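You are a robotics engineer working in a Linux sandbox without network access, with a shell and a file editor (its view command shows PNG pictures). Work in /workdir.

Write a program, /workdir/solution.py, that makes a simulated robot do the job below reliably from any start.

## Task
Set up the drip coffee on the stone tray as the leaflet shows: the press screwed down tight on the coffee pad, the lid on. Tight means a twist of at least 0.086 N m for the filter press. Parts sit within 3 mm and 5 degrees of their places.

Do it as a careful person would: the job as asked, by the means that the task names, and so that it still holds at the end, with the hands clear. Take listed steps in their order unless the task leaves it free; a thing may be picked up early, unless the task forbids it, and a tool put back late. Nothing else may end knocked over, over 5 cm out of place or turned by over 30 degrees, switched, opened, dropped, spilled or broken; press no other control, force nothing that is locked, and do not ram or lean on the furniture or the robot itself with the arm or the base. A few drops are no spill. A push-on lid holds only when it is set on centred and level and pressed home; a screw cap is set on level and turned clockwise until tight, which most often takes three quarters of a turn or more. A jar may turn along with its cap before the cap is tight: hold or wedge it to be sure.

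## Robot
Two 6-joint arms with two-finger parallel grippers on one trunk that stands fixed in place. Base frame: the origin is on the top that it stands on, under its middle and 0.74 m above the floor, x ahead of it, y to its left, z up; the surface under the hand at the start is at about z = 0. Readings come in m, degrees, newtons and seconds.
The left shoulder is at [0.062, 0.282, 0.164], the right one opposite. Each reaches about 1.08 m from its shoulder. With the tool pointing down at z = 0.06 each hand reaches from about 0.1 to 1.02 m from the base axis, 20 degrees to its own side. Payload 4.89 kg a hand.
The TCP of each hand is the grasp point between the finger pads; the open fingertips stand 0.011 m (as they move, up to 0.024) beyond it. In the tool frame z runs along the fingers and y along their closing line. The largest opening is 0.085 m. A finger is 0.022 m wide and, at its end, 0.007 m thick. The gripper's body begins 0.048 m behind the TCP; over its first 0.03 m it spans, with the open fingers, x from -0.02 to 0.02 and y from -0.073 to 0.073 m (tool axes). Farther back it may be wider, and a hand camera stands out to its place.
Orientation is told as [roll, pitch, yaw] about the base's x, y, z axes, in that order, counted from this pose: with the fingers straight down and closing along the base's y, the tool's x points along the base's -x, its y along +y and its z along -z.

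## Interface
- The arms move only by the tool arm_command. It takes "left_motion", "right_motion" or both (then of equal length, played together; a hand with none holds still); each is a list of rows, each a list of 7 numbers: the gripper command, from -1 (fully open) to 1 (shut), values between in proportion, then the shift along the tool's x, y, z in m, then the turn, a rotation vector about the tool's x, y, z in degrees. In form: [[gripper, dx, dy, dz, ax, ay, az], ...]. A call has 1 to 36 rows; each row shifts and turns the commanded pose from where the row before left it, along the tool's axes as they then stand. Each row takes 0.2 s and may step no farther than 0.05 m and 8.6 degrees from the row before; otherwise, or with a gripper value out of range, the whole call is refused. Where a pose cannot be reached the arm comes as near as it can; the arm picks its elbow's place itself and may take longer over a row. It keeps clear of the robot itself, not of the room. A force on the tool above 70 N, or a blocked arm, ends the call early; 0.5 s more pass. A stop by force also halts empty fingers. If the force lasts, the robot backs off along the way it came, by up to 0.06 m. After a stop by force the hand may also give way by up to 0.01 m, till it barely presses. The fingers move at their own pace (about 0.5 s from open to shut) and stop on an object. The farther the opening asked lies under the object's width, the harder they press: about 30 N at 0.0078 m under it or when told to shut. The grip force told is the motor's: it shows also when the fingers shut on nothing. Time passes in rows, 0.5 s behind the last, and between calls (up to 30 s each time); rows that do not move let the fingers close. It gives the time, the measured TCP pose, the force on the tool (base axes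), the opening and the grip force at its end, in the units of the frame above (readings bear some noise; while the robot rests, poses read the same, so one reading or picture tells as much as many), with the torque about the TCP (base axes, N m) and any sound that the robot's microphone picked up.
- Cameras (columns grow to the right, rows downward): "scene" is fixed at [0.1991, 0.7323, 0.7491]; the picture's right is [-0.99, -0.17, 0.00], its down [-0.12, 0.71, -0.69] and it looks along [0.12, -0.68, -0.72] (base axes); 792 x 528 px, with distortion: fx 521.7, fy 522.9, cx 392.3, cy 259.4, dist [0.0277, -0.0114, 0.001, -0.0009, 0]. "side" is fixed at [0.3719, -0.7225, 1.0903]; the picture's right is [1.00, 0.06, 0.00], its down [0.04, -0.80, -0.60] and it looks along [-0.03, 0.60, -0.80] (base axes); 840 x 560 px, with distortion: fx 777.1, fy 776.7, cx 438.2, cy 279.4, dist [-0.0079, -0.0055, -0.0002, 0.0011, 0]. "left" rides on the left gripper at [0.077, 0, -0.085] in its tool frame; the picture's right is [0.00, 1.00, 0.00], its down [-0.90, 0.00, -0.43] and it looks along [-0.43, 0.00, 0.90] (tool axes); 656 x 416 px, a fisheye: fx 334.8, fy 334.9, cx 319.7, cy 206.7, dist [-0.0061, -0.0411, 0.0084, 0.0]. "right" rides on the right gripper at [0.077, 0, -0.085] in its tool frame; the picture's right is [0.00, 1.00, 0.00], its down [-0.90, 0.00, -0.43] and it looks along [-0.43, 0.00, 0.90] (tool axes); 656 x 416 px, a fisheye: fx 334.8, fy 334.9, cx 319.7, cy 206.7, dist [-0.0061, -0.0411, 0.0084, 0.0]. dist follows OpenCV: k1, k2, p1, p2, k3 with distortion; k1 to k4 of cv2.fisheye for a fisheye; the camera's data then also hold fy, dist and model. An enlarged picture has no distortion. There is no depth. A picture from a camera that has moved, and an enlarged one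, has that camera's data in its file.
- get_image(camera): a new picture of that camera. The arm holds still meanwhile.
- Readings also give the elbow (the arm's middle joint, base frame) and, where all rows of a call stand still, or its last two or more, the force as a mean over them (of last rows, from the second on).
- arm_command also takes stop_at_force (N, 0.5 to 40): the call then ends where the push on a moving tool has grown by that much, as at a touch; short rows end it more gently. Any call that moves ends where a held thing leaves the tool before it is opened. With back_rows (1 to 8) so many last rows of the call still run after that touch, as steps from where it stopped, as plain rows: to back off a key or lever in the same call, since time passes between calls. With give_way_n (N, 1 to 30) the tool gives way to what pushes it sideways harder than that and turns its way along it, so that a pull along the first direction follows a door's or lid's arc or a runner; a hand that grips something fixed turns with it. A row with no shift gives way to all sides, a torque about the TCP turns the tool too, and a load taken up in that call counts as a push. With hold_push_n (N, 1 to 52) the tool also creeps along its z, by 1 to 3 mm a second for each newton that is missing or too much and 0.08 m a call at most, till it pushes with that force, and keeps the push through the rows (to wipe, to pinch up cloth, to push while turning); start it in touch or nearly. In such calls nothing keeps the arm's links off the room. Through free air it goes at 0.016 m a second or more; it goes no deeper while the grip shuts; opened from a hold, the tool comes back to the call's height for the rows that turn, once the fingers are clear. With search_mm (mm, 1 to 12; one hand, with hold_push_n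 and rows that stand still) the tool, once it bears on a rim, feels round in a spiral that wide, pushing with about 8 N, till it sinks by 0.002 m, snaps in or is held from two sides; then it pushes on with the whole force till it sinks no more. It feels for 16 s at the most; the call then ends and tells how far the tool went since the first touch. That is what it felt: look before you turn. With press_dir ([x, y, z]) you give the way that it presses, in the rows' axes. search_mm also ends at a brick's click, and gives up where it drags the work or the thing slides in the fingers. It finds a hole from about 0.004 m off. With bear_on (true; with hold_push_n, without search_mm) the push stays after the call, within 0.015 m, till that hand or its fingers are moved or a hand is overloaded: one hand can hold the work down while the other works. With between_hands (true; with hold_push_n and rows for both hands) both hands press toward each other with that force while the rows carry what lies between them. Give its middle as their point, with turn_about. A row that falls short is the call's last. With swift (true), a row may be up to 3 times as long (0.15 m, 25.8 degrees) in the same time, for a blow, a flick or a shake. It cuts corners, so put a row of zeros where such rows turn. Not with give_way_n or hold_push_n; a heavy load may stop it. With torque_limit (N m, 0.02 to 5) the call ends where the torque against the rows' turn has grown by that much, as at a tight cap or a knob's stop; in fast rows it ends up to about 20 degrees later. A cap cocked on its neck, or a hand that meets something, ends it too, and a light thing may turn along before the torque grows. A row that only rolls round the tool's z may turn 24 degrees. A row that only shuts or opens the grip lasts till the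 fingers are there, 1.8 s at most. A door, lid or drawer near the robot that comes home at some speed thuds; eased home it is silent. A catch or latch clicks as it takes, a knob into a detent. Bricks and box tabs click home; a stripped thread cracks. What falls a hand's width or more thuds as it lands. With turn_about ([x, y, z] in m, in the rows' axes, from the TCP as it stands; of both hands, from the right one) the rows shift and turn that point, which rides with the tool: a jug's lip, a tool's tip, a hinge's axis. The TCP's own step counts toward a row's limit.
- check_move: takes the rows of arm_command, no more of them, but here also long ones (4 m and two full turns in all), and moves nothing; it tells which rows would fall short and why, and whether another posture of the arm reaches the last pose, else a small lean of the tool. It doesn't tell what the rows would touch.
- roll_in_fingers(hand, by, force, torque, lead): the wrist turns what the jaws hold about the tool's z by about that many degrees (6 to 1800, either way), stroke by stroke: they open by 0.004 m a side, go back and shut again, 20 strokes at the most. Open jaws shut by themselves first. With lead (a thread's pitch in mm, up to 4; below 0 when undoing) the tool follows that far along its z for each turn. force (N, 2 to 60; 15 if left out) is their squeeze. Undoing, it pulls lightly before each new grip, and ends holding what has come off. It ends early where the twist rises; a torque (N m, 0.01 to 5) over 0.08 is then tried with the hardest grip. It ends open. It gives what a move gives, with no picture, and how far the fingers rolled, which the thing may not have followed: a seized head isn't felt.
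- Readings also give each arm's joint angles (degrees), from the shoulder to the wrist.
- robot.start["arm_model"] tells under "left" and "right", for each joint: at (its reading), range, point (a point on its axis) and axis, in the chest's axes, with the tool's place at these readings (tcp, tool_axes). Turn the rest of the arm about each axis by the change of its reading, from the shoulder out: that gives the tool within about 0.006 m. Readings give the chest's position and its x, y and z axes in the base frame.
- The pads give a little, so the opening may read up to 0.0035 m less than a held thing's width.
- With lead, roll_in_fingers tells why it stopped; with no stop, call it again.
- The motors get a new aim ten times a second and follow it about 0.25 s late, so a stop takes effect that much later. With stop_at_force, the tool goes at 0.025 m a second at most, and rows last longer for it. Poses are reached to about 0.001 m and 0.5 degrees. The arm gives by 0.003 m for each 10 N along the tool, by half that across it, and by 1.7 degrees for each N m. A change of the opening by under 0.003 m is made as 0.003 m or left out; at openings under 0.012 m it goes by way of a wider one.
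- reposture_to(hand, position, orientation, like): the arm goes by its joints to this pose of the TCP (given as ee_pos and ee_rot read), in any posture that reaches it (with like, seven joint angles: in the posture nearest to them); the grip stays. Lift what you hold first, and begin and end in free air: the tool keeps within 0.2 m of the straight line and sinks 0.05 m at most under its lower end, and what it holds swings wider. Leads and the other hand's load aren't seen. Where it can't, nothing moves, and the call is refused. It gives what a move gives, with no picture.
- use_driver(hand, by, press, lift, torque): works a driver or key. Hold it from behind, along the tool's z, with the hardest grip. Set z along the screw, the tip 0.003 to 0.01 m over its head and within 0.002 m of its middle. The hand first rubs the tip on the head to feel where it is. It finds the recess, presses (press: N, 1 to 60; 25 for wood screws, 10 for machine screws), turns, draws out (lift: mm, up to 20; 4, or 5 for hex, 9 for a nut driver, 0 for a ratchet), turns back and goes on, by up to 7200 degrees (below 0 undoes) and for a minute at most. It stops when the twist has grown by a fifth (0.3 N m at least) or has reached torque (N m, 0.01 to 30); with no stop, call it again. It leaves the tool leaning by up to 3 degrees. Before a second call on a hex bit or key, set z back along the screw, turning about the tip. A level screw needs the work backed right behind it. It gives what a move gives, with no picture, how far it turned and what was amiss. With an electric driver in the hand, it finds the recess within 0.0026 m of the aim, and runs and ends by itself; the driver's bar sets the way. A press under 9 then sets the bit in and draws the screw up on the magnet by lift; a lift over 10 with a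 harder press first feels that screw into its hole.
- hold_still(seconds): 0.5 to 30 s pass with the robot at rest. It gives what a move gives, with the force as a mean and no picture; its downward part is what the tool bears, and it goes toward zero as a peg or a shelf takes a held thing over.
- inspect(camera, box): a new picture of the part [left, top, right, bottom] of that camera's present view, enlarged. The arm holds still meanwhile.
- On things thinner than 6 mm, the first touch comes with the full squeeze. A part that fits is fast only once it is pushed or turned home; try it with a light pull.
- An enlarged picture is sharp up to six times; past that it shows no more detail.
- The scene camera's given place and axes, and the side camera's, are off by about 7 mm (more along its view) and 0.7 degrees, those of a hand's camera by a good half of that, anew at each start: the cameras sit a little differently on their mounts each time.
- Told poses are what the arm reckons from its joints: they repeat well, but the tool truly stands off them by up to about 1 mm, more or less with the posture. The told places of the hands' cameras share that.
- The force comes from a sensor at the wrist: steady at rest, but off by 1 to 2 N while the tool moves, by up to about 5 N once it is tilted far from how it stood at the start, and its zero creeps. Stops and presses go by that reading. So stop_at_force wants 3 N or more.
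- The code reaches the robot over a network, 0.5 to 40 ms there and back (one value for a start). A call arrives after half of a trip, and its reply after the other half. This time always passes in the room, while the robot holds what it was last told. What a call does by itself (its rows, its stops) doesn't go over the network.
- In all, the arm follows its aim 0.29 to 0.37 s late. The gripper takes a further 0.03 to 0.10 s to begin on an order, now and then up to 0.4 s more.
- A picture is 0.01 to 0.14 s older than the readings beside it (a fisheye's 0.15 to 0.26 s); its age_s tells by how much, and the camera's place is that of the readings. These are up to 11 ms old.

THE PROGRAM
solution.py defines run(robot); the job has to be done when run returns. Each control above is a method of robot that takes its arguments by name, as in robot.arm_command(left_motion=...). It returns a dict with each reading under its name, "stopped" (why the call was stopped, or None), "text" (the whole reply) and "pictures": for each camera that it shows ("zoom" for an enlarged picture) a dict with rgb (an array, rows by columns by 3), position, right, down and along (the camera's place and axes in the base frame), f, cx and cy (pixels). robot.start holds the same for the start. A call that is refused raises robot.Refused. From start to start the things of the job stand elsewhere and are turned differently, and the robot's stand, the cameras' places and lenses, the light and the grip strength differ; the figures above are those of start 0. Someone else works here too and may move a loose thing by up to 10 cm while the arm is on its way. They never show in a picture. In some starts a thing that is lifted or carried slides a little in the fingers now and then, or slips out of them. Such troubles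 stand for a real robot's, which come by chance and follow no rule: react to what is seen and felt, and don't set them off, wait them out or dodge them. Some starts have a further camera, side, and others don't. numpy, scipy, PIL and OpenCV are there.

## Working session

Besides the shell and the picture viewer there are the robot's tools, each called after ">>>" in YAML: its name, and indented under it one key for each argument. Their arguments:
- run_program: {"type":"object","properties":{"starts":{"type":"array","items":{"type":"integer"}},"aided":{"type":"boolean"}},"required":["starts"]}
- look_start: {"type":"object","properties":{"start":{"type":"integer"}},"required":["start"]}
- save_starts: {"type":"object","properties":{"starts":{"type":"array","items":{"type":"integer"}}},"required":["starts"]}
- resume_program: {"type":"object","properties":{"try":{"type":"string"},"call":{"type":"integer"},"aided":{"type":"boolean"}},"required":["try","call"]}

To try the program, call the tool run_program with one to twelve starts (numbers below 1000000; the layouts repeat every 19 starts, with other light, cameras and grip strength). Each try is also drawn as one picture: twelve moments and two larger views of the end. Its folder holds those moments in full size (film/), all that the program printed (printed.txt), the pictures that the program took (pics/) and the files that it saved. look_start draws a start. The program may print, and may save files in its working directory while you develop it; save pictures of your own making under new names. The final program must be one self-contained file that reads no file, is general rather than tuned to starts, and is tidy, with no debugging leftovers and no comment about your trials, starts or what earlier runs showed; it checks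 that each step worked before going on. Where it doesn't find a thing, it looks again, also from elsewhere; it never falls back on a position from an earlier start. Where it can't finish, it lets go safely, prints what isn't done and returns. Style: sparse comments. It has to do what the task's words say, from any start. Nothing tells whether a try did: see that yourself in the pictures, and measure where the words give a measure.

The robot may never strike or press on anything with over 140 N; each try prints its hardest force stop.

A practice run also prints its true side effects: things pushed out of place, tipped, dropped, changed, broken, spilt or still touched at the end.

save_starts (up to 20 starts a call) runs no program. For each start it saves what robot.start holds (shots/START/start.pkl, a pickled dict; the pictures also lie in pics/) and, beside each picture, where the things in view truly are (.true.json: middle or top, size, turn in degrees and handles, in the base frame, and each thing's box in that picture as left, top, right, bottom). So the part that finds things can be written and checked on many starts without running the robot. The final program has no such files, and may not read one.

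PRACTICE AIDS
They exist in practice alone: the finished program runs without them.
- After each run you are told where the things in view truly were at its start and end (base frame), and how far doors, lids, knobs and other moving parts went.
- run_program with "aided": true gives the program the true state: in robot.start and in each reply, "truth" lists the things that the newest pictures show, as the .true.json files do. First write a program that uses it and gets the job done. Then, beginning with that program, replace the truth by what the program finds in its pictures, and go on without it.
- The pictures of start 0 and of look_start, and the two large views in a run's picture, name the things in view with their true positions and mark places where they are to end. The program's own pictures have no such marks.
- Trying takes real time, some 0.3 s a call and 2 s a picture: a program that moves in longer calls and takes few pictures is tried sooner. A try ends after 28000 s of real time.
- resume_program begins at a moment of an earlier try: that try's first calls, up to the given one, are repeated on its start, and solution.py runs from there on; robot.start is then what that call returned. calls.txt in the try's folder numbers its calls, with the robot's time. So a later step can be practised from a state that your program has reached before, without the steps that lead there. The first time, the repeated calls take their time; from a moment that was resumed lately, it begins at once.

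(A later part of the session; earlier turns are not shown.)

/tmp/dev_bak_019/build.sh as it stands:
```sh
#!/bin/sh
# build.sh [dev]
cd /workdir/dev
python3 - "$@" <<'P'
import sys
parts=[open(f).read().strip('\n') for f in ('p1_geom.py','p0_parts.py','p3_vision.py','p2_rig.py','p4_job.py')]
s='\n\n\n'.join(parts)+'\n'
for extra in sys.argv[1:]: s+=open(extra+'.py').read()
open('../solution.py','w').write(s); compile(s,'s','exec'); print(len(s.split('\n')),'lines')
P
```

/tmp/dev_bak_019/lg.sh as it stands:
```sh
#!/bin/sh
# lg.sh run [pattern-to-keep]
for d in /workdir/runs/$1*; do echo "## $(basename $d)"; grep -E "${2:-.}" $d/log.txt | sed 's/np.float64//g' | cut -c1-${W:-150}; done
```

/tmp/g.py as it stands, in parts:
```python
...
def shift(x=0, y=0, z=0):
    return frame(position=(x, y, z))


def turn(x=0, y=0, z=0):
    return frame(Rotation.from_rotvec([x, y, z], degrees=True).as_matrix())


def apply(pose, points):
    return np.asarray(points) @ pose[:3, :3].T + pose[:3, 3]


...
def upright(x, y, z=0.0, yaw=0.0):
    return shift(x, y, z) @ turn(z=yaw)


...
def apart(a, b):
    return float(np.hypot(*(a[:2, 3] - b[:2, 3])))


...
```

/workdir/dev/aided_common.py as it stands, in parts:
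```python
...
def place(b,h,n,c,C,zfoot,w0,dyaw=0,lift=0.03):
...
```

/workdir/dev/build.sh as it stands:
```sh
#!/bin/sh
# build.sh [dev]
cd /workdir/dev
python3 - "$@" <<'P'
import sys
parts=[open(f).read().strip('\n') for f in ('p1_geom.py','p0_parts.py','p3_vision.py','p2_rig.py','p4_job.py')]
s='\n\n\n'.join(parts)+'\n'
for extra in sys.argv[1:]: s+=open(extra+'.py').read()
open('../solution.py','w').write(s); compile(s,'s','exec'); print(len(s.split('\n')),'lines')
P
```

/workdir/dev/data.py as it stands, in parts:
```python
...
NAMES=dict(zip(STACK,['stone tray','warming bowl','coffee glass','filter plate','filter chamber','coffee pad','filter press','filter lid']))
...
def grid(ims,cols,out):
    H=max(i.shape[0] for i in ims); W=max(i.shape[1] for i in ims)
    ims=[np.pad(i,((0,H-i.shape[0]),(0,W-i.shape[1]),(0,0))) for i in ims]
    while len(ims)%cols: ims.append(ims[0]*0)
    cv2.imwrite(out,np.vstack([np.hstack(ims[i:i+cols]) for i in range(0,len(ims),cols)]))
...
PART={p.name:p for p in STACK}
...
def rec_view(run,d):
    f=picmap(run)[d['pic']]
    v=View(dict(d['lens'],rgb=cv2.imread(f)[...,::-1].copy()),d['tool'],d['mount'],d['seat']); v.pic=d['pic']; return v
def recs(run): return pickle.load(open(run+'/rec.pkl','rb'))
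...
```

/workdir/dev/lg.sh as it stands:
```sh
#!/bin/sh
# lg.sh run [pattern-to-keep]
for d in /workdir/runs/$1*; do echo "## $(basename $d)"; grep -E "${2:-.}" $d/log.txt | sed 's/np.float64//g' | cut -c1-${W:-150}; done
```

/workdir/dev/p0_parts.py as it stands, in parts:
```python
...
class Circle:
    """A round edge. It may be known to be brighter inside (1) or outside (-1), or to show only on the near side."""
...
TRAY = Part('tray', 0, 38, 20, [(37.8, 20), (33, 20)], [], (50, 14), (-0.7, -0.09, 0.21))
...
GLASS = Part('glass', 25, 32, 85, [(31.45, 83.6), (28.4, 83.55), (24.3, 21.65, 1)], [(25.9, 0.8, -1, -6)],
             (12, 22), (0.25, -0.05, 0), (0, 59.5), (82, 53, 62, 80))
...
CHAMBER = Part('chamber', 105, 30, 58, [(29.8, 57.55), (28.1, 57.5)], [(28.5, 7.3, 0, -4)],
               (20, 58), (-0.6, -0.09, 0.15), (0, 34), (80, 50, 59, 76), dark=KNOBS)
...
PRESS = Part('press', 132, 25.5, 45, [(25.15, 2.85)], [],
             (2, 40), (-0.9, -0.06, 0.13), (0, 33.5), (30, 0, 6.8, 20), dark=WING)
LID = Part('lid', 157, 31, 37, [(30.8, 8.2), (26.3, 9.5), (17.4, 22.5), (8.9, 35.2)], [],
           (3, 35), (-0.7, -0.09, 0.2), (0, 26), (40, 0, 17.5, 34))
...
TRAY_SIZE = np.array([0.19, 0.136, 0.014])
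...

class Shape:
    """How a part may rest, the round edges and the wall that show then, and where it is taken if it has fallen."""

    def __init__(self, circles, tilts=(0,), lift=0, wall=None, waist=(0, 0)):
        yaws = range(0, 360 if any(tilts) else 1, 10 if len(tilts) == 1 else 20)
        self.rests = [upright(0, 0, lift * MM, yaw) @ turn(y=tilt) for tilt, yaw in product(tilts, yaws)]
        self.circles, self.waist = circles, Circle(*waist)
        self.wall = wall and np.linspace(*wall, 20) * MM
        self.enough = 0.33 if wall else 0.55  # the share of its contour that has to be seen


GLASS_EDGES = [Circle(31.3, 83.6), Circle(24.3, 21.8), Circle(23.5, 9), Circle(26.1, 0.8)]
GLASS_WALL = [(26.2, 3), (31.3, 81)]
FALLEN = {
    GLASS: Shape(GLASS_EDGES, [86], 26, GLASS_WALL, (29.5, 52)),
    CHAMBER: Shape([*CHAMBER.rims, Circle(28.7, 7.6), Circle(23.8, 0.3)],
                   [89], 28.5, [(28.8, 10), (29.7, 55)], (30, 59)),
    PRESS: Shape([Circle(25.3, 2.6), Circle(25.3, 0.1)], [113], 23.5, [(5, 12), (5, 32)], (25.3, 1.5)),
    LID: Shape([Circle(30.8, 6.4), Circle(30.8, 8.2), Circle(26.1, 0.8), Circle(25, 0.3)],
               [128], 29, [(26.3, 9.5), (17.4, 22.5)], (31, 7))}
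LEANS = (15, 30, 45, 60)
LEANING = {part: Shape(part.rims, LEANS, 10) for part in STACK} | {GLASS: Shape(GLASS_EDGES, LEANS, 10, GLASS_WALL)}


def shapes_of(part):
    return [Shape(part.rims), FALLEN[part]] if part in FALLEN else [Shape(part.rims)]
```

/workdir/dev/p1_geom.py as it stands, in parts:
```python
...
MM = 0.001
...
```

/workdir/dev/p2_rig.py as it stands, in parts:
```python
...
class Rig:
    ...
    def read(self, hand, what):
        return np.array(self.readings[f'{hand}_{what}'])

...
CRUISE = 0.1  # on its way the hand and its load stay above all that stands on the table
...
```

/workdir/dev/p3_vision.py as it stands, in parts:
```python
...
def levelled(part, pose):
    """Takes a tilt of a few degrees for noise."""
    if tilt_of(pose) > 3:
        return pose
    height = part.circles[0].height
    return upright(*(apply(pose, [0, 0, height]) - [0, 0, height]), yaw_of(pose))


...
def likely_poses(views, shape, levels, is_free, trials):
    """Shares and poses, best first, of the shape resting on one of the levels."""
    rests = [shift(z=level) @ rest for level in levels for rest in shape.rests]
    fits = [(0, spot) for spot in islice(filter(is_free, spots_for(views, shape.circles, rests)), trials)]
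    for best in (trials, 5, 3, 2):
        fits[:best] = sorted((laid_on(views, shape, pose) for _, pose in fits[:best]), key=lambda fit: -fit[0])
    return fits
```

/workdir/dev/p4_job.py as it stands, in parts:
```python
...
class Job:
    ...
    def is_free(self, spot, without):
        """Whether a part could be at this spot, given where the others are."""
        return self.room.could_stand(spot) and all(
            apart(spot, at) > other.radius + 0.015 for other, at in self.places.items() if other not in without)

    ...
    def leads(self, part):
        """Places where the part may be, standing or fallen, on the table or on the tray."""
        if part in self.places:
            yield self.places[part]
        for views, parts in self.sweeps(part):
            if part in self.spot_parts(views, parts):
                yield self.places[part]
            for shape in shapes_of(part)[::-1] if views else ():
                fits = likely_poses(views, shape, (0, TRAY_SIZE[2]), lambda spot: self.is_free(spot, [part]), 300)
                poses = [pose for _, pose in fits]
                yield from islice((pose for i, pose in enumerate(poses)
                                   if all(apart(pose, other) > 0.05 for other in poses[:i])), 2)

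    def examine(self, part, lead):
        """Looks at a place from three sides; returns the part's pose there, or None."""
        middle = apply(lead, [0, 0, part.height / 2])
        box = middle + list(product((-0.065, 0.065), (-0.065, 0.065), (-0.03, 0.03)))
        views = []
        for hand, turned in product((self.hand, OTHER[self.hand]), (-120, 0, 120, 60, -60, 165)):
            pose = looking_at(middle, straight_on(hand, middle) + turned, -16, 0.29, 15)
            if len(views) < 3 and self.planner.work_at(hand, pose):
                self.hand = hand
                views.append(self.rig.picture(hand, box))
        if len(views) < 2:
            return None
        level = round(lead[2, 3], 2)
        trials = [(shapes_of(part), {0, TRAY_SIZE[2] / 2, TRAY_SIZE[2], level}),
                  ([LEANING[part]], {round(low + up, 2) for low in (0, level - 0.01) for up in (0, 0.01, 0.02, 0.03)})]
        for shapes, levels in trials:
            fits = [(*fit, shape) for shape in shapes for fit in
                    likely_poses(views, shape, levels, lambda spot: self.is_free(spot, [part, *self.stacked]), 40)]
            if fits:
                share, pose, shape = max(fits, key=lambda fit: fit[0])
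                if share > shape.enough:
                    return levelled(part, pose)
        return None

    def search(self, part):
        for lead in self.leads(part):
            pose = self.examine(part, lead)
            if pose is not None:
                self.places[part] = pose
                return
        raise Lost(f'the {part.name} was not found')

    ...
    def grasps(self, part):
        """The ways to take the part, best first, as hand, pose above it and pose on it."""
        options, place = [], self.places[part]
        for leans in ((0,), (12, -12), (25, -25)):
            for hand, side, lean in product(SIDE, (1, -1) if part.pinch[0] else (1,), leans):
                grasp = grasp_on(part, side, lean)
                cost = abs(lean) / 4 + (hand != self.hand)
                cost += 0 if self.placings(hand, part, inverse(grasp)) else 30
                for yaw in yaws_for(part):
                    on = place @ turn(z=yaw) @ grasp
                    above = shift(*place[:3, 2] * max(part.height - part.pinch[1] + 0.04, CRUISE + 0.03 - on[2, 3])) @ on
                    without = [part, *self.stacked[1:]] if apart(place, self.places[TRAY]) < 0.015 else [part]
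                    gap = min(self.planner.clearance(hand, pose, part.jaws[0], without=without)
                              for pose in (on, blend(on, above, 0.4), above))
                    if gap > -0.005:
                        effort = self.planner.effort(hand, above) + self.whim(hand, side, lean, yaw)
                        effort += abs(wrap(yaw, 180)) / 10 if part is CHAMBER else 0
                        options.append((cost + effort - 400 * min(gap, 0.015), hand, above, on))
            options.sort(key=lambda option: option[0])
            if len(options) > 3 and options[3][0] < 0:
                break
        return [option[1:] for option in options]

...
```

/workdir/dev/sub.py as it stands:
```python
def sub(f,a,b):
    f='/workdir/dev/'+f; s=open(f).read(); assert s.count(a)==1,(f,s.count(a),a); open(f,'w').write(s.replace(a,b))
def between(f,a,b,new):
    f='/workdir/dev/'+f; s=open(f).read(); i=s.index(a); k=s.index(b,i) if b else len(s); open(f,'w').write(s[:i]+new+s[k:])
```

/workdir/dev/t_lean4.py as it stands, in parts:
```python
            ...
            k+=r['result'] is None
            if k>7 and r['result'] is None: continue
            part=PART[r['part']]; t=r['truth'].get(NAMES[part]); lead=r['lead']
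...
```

```bash
cd /workdir; cat > /tmp/e.py <<'E'
exec(open('/workdir/dev/sub.py').read())
between('p0_parts.py','class Shape:',None,'''class Shape:
    """How a part may rest (tilts and lifts), the round edges and the wall that show, and where it is taken then."""

    def __init__(self, circles, rests=((0, 0),), wall=None, waist=(0, 0)):
        self.rests = [upright(0, 0, lift * MM, yaw) @ turn(y=tilt) for tilt, lift in rests
                      for yaw in range(0, 360 if tilt else 1, 10 if tilt > 60 else 20)]
        self.circles, self.waist = circles, Circle(*waist)
        self.wall = wall and np.linspace(*wall, 20) * MM
        self.enough = 0.33 if wall else 0.55  # the share of its contour that has to be seen


GLASS_EDGES = [Circle(31.3, 83.6), Circle(24.3, 21.8), Circle(23.5, 9), Circle(26.1, 0.8)]
GLASS_WALL = [(26.2, 3), (31.3, 81)]
FALLEN = {
    GLASS: Shape(GLASS_EDGES, [(86, 26)], GLASS_WALL, (29.5, 52)),
    CHAMBER: Shape([*CHAMBER.rims, Circle(28.7, 7.6), Circle(23.8, 0.3)],
                   [(89, 28.5)], [(28.8, 10), (29.7, 55)], (30, 59)),
    PRESS: Shape([Circle(25.3, 2.6), Circle(25.3, 0.1)], [(113, 23.5)], [(5, 12), (5, 32)], (25.3, 1.5)),
    LID: Shape([Circle(30.8, 6.4), Circle(30.8, 8.2), Circle(26.1, 0.8), Circle(25, 0.3)],
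               [(128, 29)], [(26.3, 9.5), (17.4, 22.5)], (31, 7))}


def shapes_of(part):
    """The part fallen, standing and leaning on something."""
    leans = [(tilt, 0.6 * part.radius / MM * np.sin(np.radians(tilt))) for tilt in (15, 30, 45, 60)]
    leaning = Shape(GLASS_EDGES, leans, GLASS_WALL) if part is GLASS else Shape(part.rims, leans)
    return filter(None, [FALLEN.get(part), Shape(part.rims), leaning])
''')
between('p4_job.py','        if len(views) < 2:\n            return None\n        level','    def search(self','''        levels = {0, TRAY_SIZE[2] / 2, TRAY_SIZE[2], GLASS.seat, round(lead[2, 3], 2)}
        fits = [(*fit, shape) for shape in shapes_of(part) if len(views) > 1 for fit in
                likely_poses(views, shape, levels, lambda spot: self.is_free(spot, [part, *self.stacked]), 40)]
        share, pose, shape = max(fits, key=lambda fit: fit[0], default=(0, None, None))
        return levelled(part, pose) if fits and share > shape.enough else None

''')
sub('p4_job.py','for shape in shapes_of(part)[::-1] if views else ():','for shape in shapes_of(part) if views else ():')
sub('p4_job.py','''Places where the part may be, standing or fallen, on the table or on the tray.''','''Places where the part may be, in any position, on the table or on the tray.''')
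sub('p4_job.py','''                    above = shift(*place[:3, 2] * max(part.height - part.pinch[1] + 0.04, CRUISE + 0.03 - on[2, 3])) @ on
''','''                    back = max(part.height - part.pinch[1] + 0.04, CRUISE + 0.03 - on[2, 3])
                    above = shift(*back * place[:3, 2]) @ on
''')
E
python3 /tmp/e.py
sed -i "s/fits=\[likely_poses.*/fits=[likely_poses(views,sh,{0,0.007,0.014,0.025,level},lambda spot:j.is_free(spot,[part,*j.stacked]),40) for sh in shapes_of(part)]/" dev/t_lean4.py
python3 dev/t_lean4.py 027_start235 027_start237 > /tmp/a.txt & python3 dev/t_lean4.py 027_start236 027_start239 > /tmp/b.txt; wait; cat /tmp/a.txt /tmp/b.txt | cut -c1-100; dev/build.sh debug drops
```

```text
235 5 bowl d43 t 18 | 0.53 t8 e5 | 0.70 t16 e1
235 7 bowl d5 t 18 | 0.61 t7 e5 | 0.81 t17 e1
235 8 bowl d3 t 18 | 0.60 t7 e5 | 0.77 t16 e1
235 10 bowl d3 t 18 | 0.98 t16 e1 | 1.00 t18 e1
235 11 bowl d4 t 18 | 0.65 t10 e4 | 1.00 t17 e1
235 13 bowl d3 t 18 | 0.57 t9 e6 | 0.78 t16 e1
235 14 bowl d3 t 18 | 0.56 t9 e7 | 0.78 t17 e1
237 5 bowl d24 t 24 | 0.38 t8 e13 | 0.80 t22 e0
237 7 bowl d9 t 24 | 0.36 t5 e12 | 0.80 t23 e1
237 8 bowl d5 t 24 | 0.36 t3 e15 | 0.74 t23 e1
237 9 bowl d452 t 24 | 0.12 t3 e391 | 0.15 t15 e359
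237 11 bowl d10 t 24 | 0.33 t3 e13 | 0.79 t22 e1
237 12 bowl d3 t 24 | 0.34 t5 e13 | 0.77 t22 e1
237 13 bowl d100 t 24 | 0.29 t7 e13 | 0.35 t24 e3
236 4 bowl d12 t 0 | 0.81 t0 e1 | 0.78 t3 e1
236 22 glass d7 t 53 | 0.24 t85 e21 | 0.26 t0 e33 | 0.69 t53 e1
236 24 glass d179 t 53 | 0.08 t85 e235 | 0.11 t1 e200 | 0.09 t30 e204
236 25 glass d202 t 53 | 0.09 t84 e196 | 0.10 t5 e209 | 0.10 t15 e201
236 26 glass d356 t 53 | 0.12 t86 e421 | 0.20 t2 e378 | 0.11 t13 e393
236 27 glass d198 t 53 | 0.10 t83 e247 | 0.13 t3 e202 | 0.09 t13 e192
236 29 glass d105 t 53 | 0.16 t85 e20 | 0.17 t3 e33 | 0.44 t53 e1
236 30 glass d85 t 53 | 0.17 t86 e13 | 0.19 t5 e32 | 0.43 t53 e1
239 5 bowl d0 t 0 | 0.83 t0 e1 | 0.81 t0 e1
239 14 glass d7 t 0 | 0.15 t91 e18 | 0.84 t0 e1 | 0.76 t0 e1
239 26 plate d2 t 0 | 0.92 t0 e1 | 0.92 t0 e1
239 38 chamber d66 t 92 | 0.43 t92 e1 | 0.26 t1 e101 | 0.35 t51 e96
239 39 chamber d1 t 0 | 0.23 t89 e6 | 0.98 t0 e1 | 0.97 t0 e1
239 47 chamber d0 t 0 | 0.20 t90 e7 | 0.91 t0 e0 | 0.94 t0 e0
239 57 pad d1 t 0 | 0.98 t0 e0 | 0.99 t0 e0
239 68 press d196 t 0 | 0.23 t115 e223 | 0.31 t6 e189 | 0.44 t18 e201
239 70 press d1 t 0 | 0.32 t109 e14 | 0.88 t0 e1 | 0.87 t0 e1
239 88 lid d48 t 0 | 0.21 t128 e3 | 0.81 t0 e1 | 0.82 t0 e1
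1780 lines
```

>>> run_program:
  starts: [235,236,237]
  aided: true

```text
start 235: the program ran to its end; ended at 1495 s after 900 calls; force stops 0; side effects: none; picture: runs/028_start235/film.png
truly, at the start (base frame, m): stone tray middle [0.263, 0.246, 0.01], turned 164.0 degrees; warming bowl middle [0.446, 0.411, 0.025], turned 180.0 degrees; coffee glass middle [0.214, -0.099, 0.043], turned 104.0 degrees; filter plate middle [0.246, 0.554, 0.009], turned -138.0 degrees; filter chamber middle [0.343, -0.145, 0.029], turned -143.0 degrees; coffee pad middle [0.289, 0.43, 0.007], turned 177.0 degrees; filter lid middle [0.526, -0.076, 0.019], turned 50.0 degrees; filter press middle [0.254, 0.081, 0.023], turned 155.0 degrees; leaflet middle [0.627, 0.271, 0.133], turned -91.0 degrees
truly, at the end (base frame, m): stone tray middle [0.263, 0.246, 0.01], turned 164.0 degrees; warming bowl middle [0.263, 0.246, 0.039], turned 13.0 degrees; coffee glass middle [0.263, 0.246, 0.068], turned 141.0 degrees; filter plate middle [0.264, 0.246, 0.112], turned -117.0 degrees; filter chamber middle [0.263, 0.246, 0.134], turned 164.0 degrees; coffee pad middle [0.265, 0.246, 0.123], turned 177.0 degrees; filter lid middle [0.526, -0.076, 0.019], turned 50.0 degrees; filter press middle [0.331, 0.208, 0.025], turned 72.0 degrees
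DROP bowl h0.12 d0.07 -> z0.039 t0

DROP glass h0.08 d0.35 -> z0.043 t0

DROP plate h0.11 d0.00 -> z0.112 t0

the part slipped out of the left hand
DROP chamber h0.11 d0.00 -> z0.134 t0

DROP press h0.18 d0.03 -> z0.025 t91

the press was not found; not done: press, lid, screwing

start 236: the program ran to its end; ended at 1224 s after 787 calls; force stops 0; side effects: none; picture: runs/028_start236/film.png
truly, at the start (base frame, m): stone tray middle [0.35, 0.087, 0.01], turned -92.0 degrees; warming bowl middle [0.434, 0.3, 0.025], turned 163.0 degrees; coffee glass middle [0.38, -0.129, 0.043], turned -12.0 degrees; filter plate middle [0.207, 0.497, 0.009], turned -95.0 degrees; filter chamber middle [0.491, -0.197, 0.029], turned 96.0 degrees; coffee pad middle [0.137, 0.252, 0.007], turned 41.0 degrees; filter lid middle [0.218, -0.127, 0.019], turned -178.0 degrees; filter press middle [0.207, 0.094, 0.023], turned 101.0 degrees; leaflet middle [0.636, 0.122, 0.133], turned -87.0 degrees
truly, at the end (base frame, m): stone tray middle [0.35, 0.087, 0.01], turned -92.0 degrees; warming bowl middle [0.351, 0.087, 0.039], turned -80.0 degrees; coffee glass middle [0.351, 0.087, 0.068], turned -12.0 degrees; filter plate middle [0.352, 0.087, 0.112], turned -81.0 degrees; filter chamber middle [0.352, 0.086, 0.134], turned 87.0 degrees; coffee pad middle [0.351, 0.087, 0.122], turned -8.0 degrees; filter lid middle [0.353, 0.086, 0.175], turned -168.0 degrees; filter press middle [0.352, 0.086, 0.152], turned 85.0 degrees
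DROP bowl h0.01 d0.00 -> z0.039 t0

DROP glass h0.11 d0.04 -> z0.029 t86

DROP plate h0.13 d0.08 -> z0.009 t0

DROP chamber h0.11 d0.00 -> z0.134 t0

DROP pad h0.18 d0.05 -> z0.016 t157

DROP press h0.02 d0.14 -> z0.023 t0

the lid is not between the fingers
DROP lid h0.17 d0.00 -> z0.175 t0

the drip coffee is set up

start 237: the program ran to its end; ended at 1389 s after 821 calls; force stops 0; side effects: none; picture: runs/028_start237/film.png
truly, at the start (base frame, m): stone tray middle [0.27, 0.117, 0.01], turned 163.0 degrees; warming bowl middle [0.305, 0.306, 0.025], turned 168.0 degrees; coffee glass middle [0.242, -0.176, 0.043], turned 53.0 degrees; filter plate middle [0.261, 0.436, 0.009], turned -167.0 degrees; filter chamber middle [0.095, -0.046, 0.029], turned 83.0 degrees; coffee pad middle [0.154, 0.272, 0.007], turned -71.0 degrees; filter lid middle [0.226, -0.033, 0.019], turned 89.0 degrees; filter press middle [0.087, -0.181, 0.023], turned -163.0 degrees; leaflet middle [0.536, 0.178, 0.133], turned -88.0 degrees
truly, at the end (base frame, m): stone tray middle [0.27, 0.117, 0.01], turned 163.0 degrees; warming bowl middle [0.27, 0.117, 0.039], turned 126.0 degrees; coffee glass middle [0.27, 0.117, 0.068], turned 77.0 degrees; filter plate middle [0.27, 0.117, 0.112], turned 175.0 degrees; filter chamber middle [0.27, 0.118, 0.134], turned 163.0 degrees; coffee pad middle [0.27, 0.118, 0.122], turned -84.0 degrees; filter lid middle [0.27, 0.118, 0.175], turned 78.0 degrees; filter press middle [0.27, 0.118, 0.152], turned -143.0 degrees
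DROP bowl h0.12 d0.07 -> z0.034 t22

DROP glass h0.10 d0.05 -> z0.029 t86

the fingers met something on their way to the fallen glass
the fingers met something on their way to the fallen glass
the part slipped out of the left hand
DROP pad h0.16 d0.00 -> z0.123 t0

DROP press h0.17 d0.00 -> z0.155 t0

DROP lid h0.19 d0.03 -> z0.017 t129

the drip coffee is set up
```

```bash
cd /workdir; W=170 dev/lg.sh 028_start237 'DROP|examine|hoists|stand_up|STOP|MOVED|TROUBLE' | head -50; python3 - <<'E'
exec(open('/workdir/dev/data.py').read())
ims=[]
for run,name in (('runs/028_start235','press'),('runs/028_start236','pad')):
    R=[r for r in recs(run) if r['kind']=='examine' and r['part']==name]
    r=R[0]
    print(run,[ (i,round(1000*np.hypot(*(np.array(q['truth'][NAMES[PART[name]]]['centre'][:2])-q['lead'][:2,3])))) for i,q in enumerate(R)])
    ims+=[cv2.resize(rec_view(run,v).lens['rgb'][...,::-1],(520,400)) for v in r['views']]
grid(ims,3,'v/a.png')
E
```

```text
## 028_start237
[109  155.9] DROP bowl from [0.2285 0.172  0.122 ] true(250 212 -10 y157 t22)
[109  155.9] bring TROUBLE 
[109  155.9] set_down TROUBLE 
[125  183.0] examine bowl lead (228.5 172.0 0.0 y0.0 t0.0) -> (247.5 203.8 11.3 y73.4 t21.5) true(250 212 -10 y157 t22)
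[136  197.9]    MOVED arm_command warming bowl [250, 212, 34] -> [249, 214, 34] t 21 y 156.0
[154  221.5]    STOP row 13 (left hand): touch [(13, 0.0779, [-0.8, 0.5, 0.3], 0.0024)]
[180  253.6]    MOVED arm_command filter press [87, -181, 23] -> [65, -185, 23] t 0 y -172.0
[180  253.6] DROP glass from [0.3223 0.111  0.1017] true(101 -144 -18 y14 t86)
[180  253.6] bring TROUBLE 
[180  253.6] set_down TROUBLE 
[196  278.2] examine glass lead (322.4 111.0 0.0 y0.0 t0.0) -> None true(101 -144 -18 y14 t86)
[220  320.1] examine glass lead (438.1 73.6 32.3 y2.8 t79.4) -> None true(101 -144 -18 y14 t86)
[233  351.8] examine glass lead (353.8 161.8 18.3 y71.0 t96.3) -> None true(101 -144 -18 y14 t86)
[247  382.5] examine glass lead (280.2 362.5 18.4 y-24.3 t3.7) -> None true(101 -144 -18 y14 t86)
[260  411.5] examine glass lead (193.4 97.0 3.6 y29.3 t3.7) -> None true(101 -144 -18 y14 t86)
[272  442.9] examine glass lead (423.5 222.2 26.9 y0.4 t57.4) -> None true(101 -144 -18 y14 t86)
[285  477.7] examine glass lead (215.7 178.5 9.4 y-32.8 t16.9) -> None true(101 -144 -18 y14 t86)
[331  561.4] examine glass lead (95.8 -102.8 25.2 y-80.5 t85.5) -> (95.0 -102.0 25.9 y-80.4 t86.3) true(101 -144 -18 y14 t86)
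[331  561.4] hoists glass 9 left z=[-0.0958  0.5655 -0.8192] x=[-0.1368  0.8076  0.5736] 
[339  589.6]    STOP row 12 (left hand): touch [(16, 0.0637, [-2.4, 0.5, 1.0], 0.0736)]
[339  589.6] stand_up TROUBLE the fingers met something on their way to the fallen glass
[339  589.6] pick_up TROUBLE the fingers met something on their way to the fallen glass
[355  617.9] examine glass lead (95.0 -102.0 25.9 y-80.4 t86.3) -> (94.7 -102.0 25.8 y-80.3 t86.4) true(101 -144 -18 y14 t86)
[355  617.9] hoists glass 9 left z=[-0.1192  0.697  -0.7071] x=[-0.1192  0.697   0.7071] 
[360  636.7]    STOP row 12 (left hand): touch [(16, 0.0636, [-2.0, 0.1, 1.3], 0.0732)]
[360  636.7] stand_up TROUBLE the fingers met something on their way to the fallen glass
[360  636.7] pick_up TROUBLE the fingers met something on their way to the fallen glass
[376  665.3] examine glass lead (94.7 -102.0 25.8 y-80.3 t86.4) -> (95.0 -102.1 25.9 y-80.5 t86.1) true(101 -144 -18 y14 t86)
[376  665.3] hoists glass 9 left z=[-0.0699  0.4168 -0.9063] x=[-0.15    0.8938  0.4226] 
[383  689.5]    STOP row 12 (left hand): the held thing left the tool [(25, 0.0957, [-2.3, -0.5, 0.2], 0.0472)]
[383  689.5] stand_up TROUBLE the part slipped out of the left hand
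[383  689.5] pick_up TROUBLE the part slipped out of the left hand
[400  721.2] examine glass lead (95.1 -102.4 0.0 y0.0 t0.0) -> (152.1 -127.4 26.6 y-73.5 t85.6) true(164 -168 -17 y11 t86)
[400  721.2] hoists glass 10 left z=[-0.1198  0.4053 -0.9063] x=[-0.2569  0.8691  0.4226] 
[412  762.6]    STOP row 32 (left hand): touch [(32, 0.0577, [-1.8, 4.4, 2.9], 0.0588)]
[414  766.1] stand_up  
[427  788.2] examine glass lead (359.9 -120.5 0.0 y0.0 t0.0) -> (361.7 -119.9 0.9 y-151.0 t0.0) true(361 -120 0 y64 t0)
[453  830.2]    STOP row 19 (left hand): touch [(19, 0.1031, [-0.8, -1.0, 1.4], 0.062)]
[526  935.8]    STOP row 15 (right hand): touch [(15, 0.159, [-0.8, 0.0, 0.4], 0.0592)]
[560  977.2] DROP pad from [0.2699 0.1174 0.1595] true(270 117 115 y-84 t0)
[560  977.2] set_down TROUBLE 
[595 1030.5] DROP press from [0.2721 0.1171 0.1746] true(271 117 132 y-138 t0)
[595 1030.5] set_down TROUBLE 
[655 1124.1]    STOP row 13 (left hand): the torque grew by the amount asked [(15, 0.1887, [-1.9, -0.8, 0.8], 0.0071)]
[716 1202.6] DROP lid from [0.3003 0.1056 0.1933] true(413 -38 -24 y-113 t129)
[716 1202.6] set_down TROUBLE 
[734 1226.1] examine lid lead (300.3 105.6 0.0 y0.0 t0.0) -> None true(413 -38 -24 y-113 t129)
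[758 1270.2] examine lid lead (403.1 -46.0 32.0 y-137.4 t130.5) -> (403.7 -48.1 29.6 y-135.3 t128.7) true(413 -38 -24 y-113 t129)
[758 1270.2] hoists lid 6 right z=[-0.3002 -0.2974 -0.9063] x=[-0.6439 -0.6378  0.4226] 
runs/028_start235 [(0, 47), (1, 21), (2, 91), (3, 493), (4, 796), (5, 313), (6, 118), (7, 61), (8, 88), (9, 154), (10, 26), (11, 68), (12, 162), (13, 83), (14, 22), (15, 225), (16, 676), (17, 658), (18, 70), (19, 193), (20, 134), (21, 473), (22, 162), (23, 143), (24, 67)]
runs/028_start236 [(0, 58)]
```

View /workdir/v/a.png

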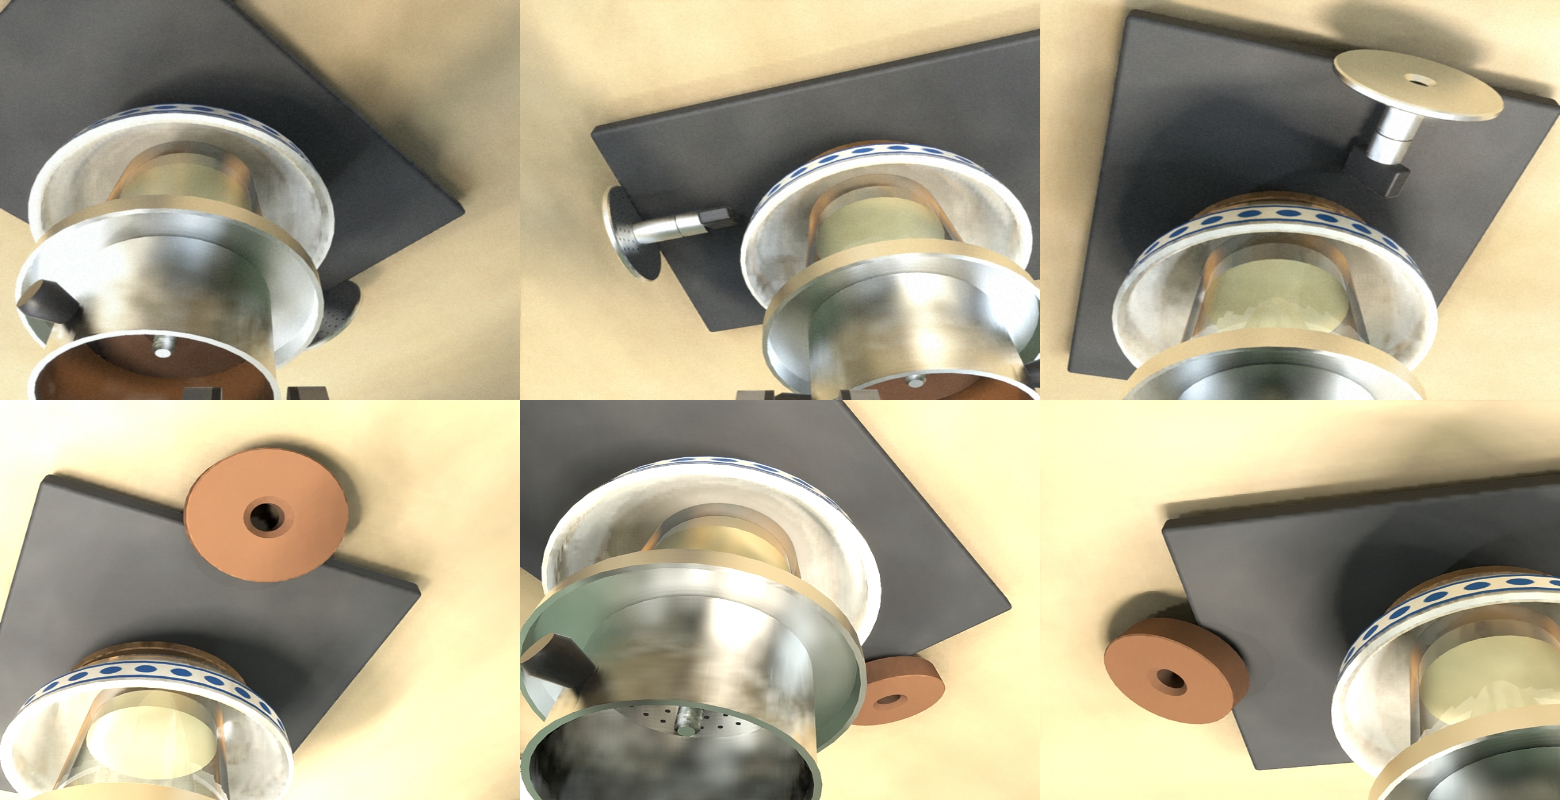

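```bash
cd /workdir; cat > /tmp/e.py <<'E'
exec(open('/workdir/dev/sub.py').read())
sub('p0_parts.py','[(86, 26)], GLASS_WALL','[(86, 26), (72, 26), (100, 32)], GLASS_WALL')
sub('p0_parts.py','[(89, 28.5)], [(28.8','[(89, 28.5), (72, 28), (106, 36)], [(28.8')
sub('p0_parts.py','''    PRESS: Shape([Circle(25.3, 2.6), Circle(25.3, 0.1)], [(113, 23.5)], [(5, 12), (5, 32)], (25.3, 1.5)),''',
'''    PRESS: Shape([Circle(25.3, 2.6), Circle(25.3, 0.1)],
                 [(113, 23.5), (92, 25), (75, 24), (132, 30)], [(5, 12), (5, 32)], (25.3, 1.5)),''')
sub('p0_parts.py','[(128, 29)], [(26.3','[(128, 29), (106, 30), (150, 32)], [(26.3')
sub('p4_job.py','''(-120, 0, 120, 60, -60, 165)):''','''(-135, -45, 45, 135, 0, 90, -90)):''')
sub('p4_job.py','if len(views) < 3 and self.planner','if len(views) < 4 and self.planner')
sub('p4_job.py','Looks at a place from three sides','Looks at a place from four sides')
E
python3 /tmp/e.py; sed -i 's/if k>7 and/if k>14 and/' dev/t_lean4.py; time python3 dev/t_lean4.py 028_start235 | grep press | cut -c1-100 & python3 dev/t_lean4.py 028_start237 | cut -c1-100 > /tmp/b.txt; wait; cat /tmp/b.txt
```

```text
235 58 press d47 t 91 | 0.49 t94 e3 | 0.43 t7 e82 | 0.36 t11 e79
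235 60 press d21 t 91 | 0.59 t92 e1 | 0.23 t3 e80 | 0.45 t59 e64
235 61 press d91 t 91 | 0.42 t92 e1 | 0.35 t5 e79 | 0.40 t13 e84
235 62 press d493 t 91 | 0.36 t76 e474 | 0.42 t1 e496 | 0.39 t68 e479
235 64 press d313 t 91 | 0.14 t109 e265 | 0.09 t12 e263 | 0.34 t63 e303
235 65 press d118 t 91 | 0.28 t75 e78 | 0.22 t1 e70 | 0.38 t47 e74
235 67 press d61 t 91 | 0.62 t92 e1 | 0.25 t7 e75 | 0.50 t61 e80
235 68 press d88 t 91 | 0.26 t118 e70 | 0.30 t5 e79 | 0.50 t62 e73
235 69 press d154 t 91 | 0.15 t93 e81 | 0.28 t9 e74 | 0.29 t13 e74
235 70 press d26 t 91 | 0.64 t94 e1 | 0.37 t10 e82 | 0.46 t59 e73
235 71 press d68 t 91 | 0.56 t92 e2 | 0.32 t3 e85 | 0.50 t60 e88
235 72 press d162 t 91 | 0.21 t95 e122 | 0.30 t12 e78 | 0.32 t17 e84
235 74 press d83 t 91 | 0.24 t110 e91 | 0.30 t2 e88 | 0.44 t58 e90
235 75 press d22 t 91 | 0.56 t93 e1 | 0.31 t12 e82 | 0.45 t57 e65
237 5 bowl d45 t 22 | 0.51 t9 e6 | 0.94 t22 e1
237 16 glass d338 t 86 | 0.14 t72 e323 | 0.10 t3 e318 | 0.14 t35 e328
237 18 glass d401 t 86 | 0.09 t87 e396 | 0.08 t1 e403 | 0.11 t38 e393
237 19 glass d397 t 86 | 0.13 t69 e317 | 0.11 t1 e368 | 0.12 t29 e318
237 20 glass d537 t 86 | 0.10 t69 e603 | 0.21 t3 e569 | 0.11 t58 e576
237 21 glass d258 t 86 | 0.13 t74 e306 | 0.12 t3 e307 | 0.15 t30 e310
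237 22 glass d488 t 86 | 0.15 t67 e545 | 0.07 t4 e502 | 0.12 t59 e536
237 23 glass d342 t 86 | 0.13 t101 e332 | 0.11 t3 e317 | 0.14 t29 e307
237 25 glass d42 t 86 | 0.66 t86 e1 | 0.12 t3 e38 | 0.25 t44 e24
237 26 glass d42 t 86 | 0.64 t86 e1 | 0.11 t4 e42 | 0.24 t44 e24
237 27 glass d42 t 86 | 0.65 t86 e1 | 0.12 t2 e47 | 0.24 t44 e24
237 28 glass d95 t 86 | 0.49 t86 e1 | 0.12 t3 e42 | 0.14 t17 e36
237 29 glass d1 t 0 | 0.12 t104 e30 | 0.85 t0 e1 | 0.74 t0 e1
237 73 lid d183 t 129 | 0.26 t151 e224 | 0.17 t5 e219 | 0.19 t44 e204
237 75 lid d13 t 129 | 0.66 t129 e1 | 0.18 t5 e18 | 0.38 t45 e24
237 76 lid d31 t 0 | 0.21 t126 e1 | 0.90 t0 e1 | 0.91 t0 e1
real	2m58.102s
user	2m46.832s
sys	0m0.676s
```

```bash
cd /workdir; cat > /tmp/e.py <<'E'
exec(open('/workdir/dev/sub.py').read())
sub('p0_parts.py','self.enough = 0.33 if wall','self.enough = 0.38 if wall')
between('p4_job.py','''        middle = apply(lead, [0, 0, part.height / 2])''','''        box = middle''','''        def is_possible(spot):
            buried = apart(spot, self.places[TRAY]) < 0.04 and spot[2, 3] < self.stacked[-1].seat - 0.01
            return not buried and self.is_free(spot, [part, *self.stacked])

        middle = apply(lead, [0, 0, part.height / 2])
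''')
sub('p4_job.py','''        fits = [(*fit, shape) for shape in shapes_of(part) if len(views) > 1 for fit in
                likely_poses(views, shape, levels, lambda spot: self.is_free(spot, [part, *self.stacked]), 40)]
''','''        fits = [(*fit, shape) for shape in shapes_of(part) if len(views) > 1
                for fit in likely_poses(views, shape, levels, is_possible, 40)]
''')
E
python3 /tmp/e.py; dev/build.sh debug drops
```

```text
1785 lines
```

>>> run_program:
  starts: [235,240,241,242,243,244]
  aided: true

```text
start 235: the program ran to its end; ended at 1158 s after 773 calls; force stops 0; side effects: none; picture: runs/029_start235/film.png
truly, at the start (base frame, m): stone tray middle [0.263, 0.246, 0.01], turned 164.0 degrees; warming bowl middle [0.446, 0.411, 0.025], turned 180.0 degrees; coffee glass middle [0.214, -0.099, 0.043], turned 104.0 degrees; filter plate middle [0.246, 0.554, 0.009], turned -138.0 degrees; filter chamber middle [0.343, -0.145, 0.029], turned -143.0 degrees; coffee pad middle [0.289, 0.43, 0.007], turned 177.0 degrees; filter lid middle [0.526, -0.076, 0.019], turned 50.0 degrees; filter press middle [0.254, 0.081, 0.023], turned 155.0 degrees; leaflet middle [0.627, 0.271, 0.133], turned -91.0 degrees
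truly, at the end (base frame, m): stone tray middle [0.263, 0.246, 0.01], turned 164.0 degrees; warming bowl middle [0.263, 0.247, 0.039], turned -34.0 degrees; coffee glass middle [0.264, 0.247, 0.068], turned 114.0 degrees; filter plate middle [0.263, 0.247, 0.112], turned 166.0 degrees; filter chamber middle [0.263, 0.247, 0.134], turned 163.0 degrees; coffee pad middle [0.264, 0.247, 0.122], turned 66.0 degrees; filter lid middle [0.263, 0.246, 0.175], turned 71.0 degrees; filter press middle [0.263, 0.247, 0.152], turned 162.0 degrees
DROP bowl h0.12 d0.22 -> z0.025 t0

DROP glass h0.06 d0.00 -> z0.068 t0

DROP plate h0.12 d0.00 -> z0.112 t0

DROP chamber h0.14 d0.05 -> z0.030 t90

the pad is not between the fingers
DROP pad h0.18 d0.01 -> z0.025 t116

DROP press h0.16 d0.00 -> z0.155 t0

DROP lid h0.17 d0.00 -> z0.175 t0

the drip coffee is set up

start 240: the program ran to its end; ended at 1071 s after 702 calls; force stops 0; side effects: none; picture: runs/029_start240/film.png
truly, at the start (base frame, m): stone tray middle [0.364, 0.164, 0.01], turned -88.0 degrees; warming bowl middle [0.537, 0.36, 0.025], turned 167.0 degrees; coffee glass middle [0.36, -0.056, 0.043], turned -122.0 degrees; filter plate middle [0.159, 0.247, 0.009], turned -112.0 degrees; filter chamber middle [0.418, -0.27, 0.029], turned -4.0 degrees; coffee pad middle [0.378, 0.425, 0.007], turned 44.0 degrees; filter lid middle [0.19, 0.102, 0.019], turned 122.0 degrees; filter press middle [0.154, -0.171, 0.023], turned 128.0 degrees; leaflet middle [0.589, -0.009, 0.133], turned -86.0 degrees
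truly, at the end (base frame, m): stone tray middle [0.364, 0.164, 0.01], turned -88.0 degrees; warming bowl middle [0.364, 0.164, 0.039], turned -142.0 degrees; coffee glass middle [0.363, 0.165, 0.068], turned -104.0 degrees; filter plate middle [0.363, 0.165, 0.112], turned -142.0 degrees; filter chamber middle [0.363, 0.165, 0.134], turned 92.0 degrees; coffee pad middle [0.363, 0.165, 0.122], turned 1.0 degrees; filter lid middle [0.362, 0.165, 0.175], turned -97.0 degrees; filter press middle [0.363, 0.165, 0.152], turned 167.0 degrees
DROP bowl h0.01 d0.00 -> z0.039 t0

DROP glass h0.07 d0.22 -> z0.043 t0

DROP plate h0.11 d0.00 -> z0.112 t0

DROP chamber h0.07 d0.44 -> z0.029 t0

DROP pad h0.12 d0.26 -> z0.007 t0

DROP press h0.09 d0.40 -> z0.023 t0

DROP lid h0.20 d0.18 -> z0.017 t129

the drip coffee is set up

start 241: the program ran to its end; ended at 2590 s after 1572 calls; force stops 0; side effects: none; picture: runs/029_start241/film.png
truly, at the start (base frame, m): stone tray middle [0.359, 0.166, 0.01], turned 3.0 degrees; warming bowl middle [0.468, 0.486, 0.025], turned -62.0 degrees; coffee glass middle [0.488, 0.018, 0.043], turned 122.0 degrees; filter plate middle [0.29, 0.351, 0.009], turned -21.0 degrees; filter chamber middle [0.411, -0.156, 0.029], turned 85.0 degrees; coffee pad middle [0.113, 0.242, 0.007], turned 52.0 degrees; filter lid middle [0.38, -0.035, 0.019], turned 137.0 degrees; filter press middle [0.195, 0.155, 0.023], turned -34.0 degrees; leaflet middle [0.652, 0.107, 0.133], turned -90.0 degrees
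truly, at the end (base frame, m): stone tray middle [0.359, 0.166, 0.01], turned 3.0 degrees; warming bowl middle [0.36, 0.166, 0.039], turned -140.0 degrees; coffee glass middle [0.36, 0.166, 0.068], turned -10.0 degrees; filter plate middle [0.36, 0.166, 0.112], turned -64.0 degrees; filter chamber middle [0.36, 0.166, 0.134], turned 2.0 degrees; coffee pad middle [0.36, 0.166, 0.123], turned 33.0 degrees; filter lid middle [0.38, -0.035, 0.019], turned 137.0 degrees; filter press middle [0.194, -0.041, 0.023], turned 124.0 degrees
DROP bowl h0.12 d0.14 -> z0.025 t0

DROP glass h0.11 d0.05 -> z0.029 t86

DROP plate h0.13 d0.10 -> z0.009 t0

DROP chamber h0.11 d0.00 -> z0.134 t0

DROP press h0.19 d0.06 -> z0.013 t117

the press was not seen from close by
the press was not seen from close by
the press was not seen from close by
the press was not seen from close by
the press was not seen from close by
the press was not seen from close by
the press was not seen from close by
placing the press failed too often; not done: press, lid, screwing

start 242: the program ran to its end; ended at 895 s after 613 calls; force stops 0; side effects: none; picture: runs/029_start242/film.png
truly, at the start (base frame, m): stone tray middle [0.381, 0.138, 0.01], turned -124.0 degrees; warming bowl middle [0.394, 0.359, 0.025], turned -59.0 degrees; coffee glass middle [0.331, -0.099, 0.043], turned -150.0 degrees; filter plate middle [0.193, 0.004, 0.009], turned -87.0 degrees; filter chamber middle [0.295, -0.255, 0.029], turned -61.0 degrees; coffee pad middle [0.198, 0.359, 0.007], turned -39.0 degrees; filter lid middle [0.057, -0.097, 0.019], turned -163.0 degrees; filter press middle [0.428, -0.087, 0.023], turned 151.0 degrees; leaflet middle [0.609, 0.124, 0.133], turned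 -90.0 degrees
truly, at the end (base frame, m): stone tray middle [0.381, 0.138, 0.01], turned -124.0 degrees; warming bowl middle [0.38, 0.138, 0.039], turned -64.0 degrees; coffee glass middle [0.381, 0.138, 0.068], turned -125.0 degrees; filter plate middle [0.382, 0.138, 0.112], turned -51.0 degrees; filter chamber middle [0.381, 0.138, 0.134], turned 56.0 degrees; coffee pad middle [0.38, 0.139, 0.122], turned -62.0 degrees; filter lid middle [0.381, 0.139, 0.175], turned 173.0 degrees; filter press middle [0.381, 0.138, 0.152], turned 174.0 degrees
DROP bowl h0.12 d0.07 -> z0.034 t24

DROP glass h0.06 d0.00 -> z0.068 t0

DROP chamber h0.08 d0.40 -> z0.029 t0

DROP press h0.15 d0.00 -> z0.155 t0

DROP lid h0.16 d0.00 -> z0.175 t0

the drip coffee is set up

start 243: the program ran to its end; ended at 1463 s after 986 calls; force stops 0; side effects: none; picture: runs/029_start243/film.png
truly, at the start (base frame, m): stone tray middle [0.365, 0.006, 0.01], turned -173.0 degrees; warming bowl middle [0.356, 0.24, 0.025], turned -82.0 degrees; coffee glass middle [0.325, -0.198, 0.043], turned 42.0 degrees; filter plate middle [0.138, 0.248, 0.009], turned -25.0 degrees; filter chamber middle [0.163, -0.134, 0.029], turned 99.0 degrees; coffee pad middle [0.267, 0.133, 0.007], turned -1.0 degrees; filter lid middle [0.485, -0.241, 0.019], turned -96.0 degrees; filter press middle [0.139, 0.008, 0.023], turned 164.0 degrees; leaflet middle [0.634, 0.04, 0.133], turned -87.0 degrees
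truly, at the end (base frame, m): stone tray middle [0.365, 0.006, 0.01], turned -173.0 degrees; warming bowl middle [0.364, 0.006, 0.039], turned -94.0 degrees; coffee glass middle [0.367, 0.006, 0.068], turned 51.0 degrees; filter plate middle [0.366, 0.006, 0.112], turned -69.0 degrees; filter chamber middle [0.365, 0.007, 0.134], turned -173.0 degrees; coffee pad middle [0.366, 0.007, 0.122], turned -8.0 degrees; filter lid middle [0.366, 0.006, 0.175], turned -92.0 degrees; filter press middle [0.365, 0.007, 0.152], turned 144.0 degrees
DROP bowl h0.03 d0.00 -> z0.039 t0

DROP glass h0.08 d0.00 -> z0.068 t0

DROP plate h0.15 d0.06 -> z0.018 t22

DROP chamber h0.10 d0.00 -> z0.134 t0

the part slipped out of the right hand
the plate is not where it was
the glass is not where it was
the part slipped out of the right hand
the glass is not where it was
the part slipped out of the right hand
DROP pad h0.06 d0.18 -> z0.007 t0

DROP press h0.03 d0.23 -> z0.023 t0

DROP lid h0.03 d0.27 -> z0.019 t0

the drip coffee is set up

start 244: the program ran to its end; ended at 1531 s after 916 calls; force stops 0; side effects: none; picture: runs/029_start244/film.png
truly, at the start (base frame, m): stone tray middle [0.355, -0.123, 0.01], turned -11.0 degrees; warming bowl middle [0.138, 0.233, 0.025], turned 10.0 degrees; coffee glass middle [0.114, -0.119, 0.043], turned -60.0 degrees; filter plate middle [0.164, 0.038, 0.009], turned 104.0 degrees; filter chamber middle [0.208, -0.325, 0.029], turned 73.0 degrees; coffee pad middle [0.422, -0.268, 0.007], turned 116.0 degrees; filter lid middle [0.419, -0.398, 0.019], turned 176.0 degrees; filter press middle [0.298, -0.382, 0.023], turned 66.0 degrees; leaflet middle [0.619, -0.17, 0.133], turned -92.0 degrees
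truly, at the end (base frame, m): stone tray middle [0.355, -0.123, 0.01], turned -11.0 degrees; warming bowl middle [0.356, -0.123, 0.039], turned -11.0 degrees; coffee glass middle [0.356, -0.124, 0.068], turned -57.0 degrees; filter plate middle [0.383, -0.031, 0.017], turned -163.0 degrees; filter chamber middle [0.208, -0.325, 0.029], turned 73.0 degrees; coffee pad middle [0.422, -0.268, 0.007], turned 116.0 degrees; filter lid middle [0.419, -0.398, 0.019], turned 176.0 degrees; filter press middle [0.298, -0.382, 0.023], turned 66.0 degrees
DROP bowl h0.04 d0.06 -> z0.035 t27

DROP glass h0.10 d0.15 -> z0.043 t0

the plate is not between the fingers
DROP plate h0.13 d0.06 -> z0.017 t168

the left arm stopped: stopped in row 16 (left hand): the arm was blocked; the commanded pose is now the measured one
the plate was not found; not done: plate, chamber, pad, press, lid, screwing
```

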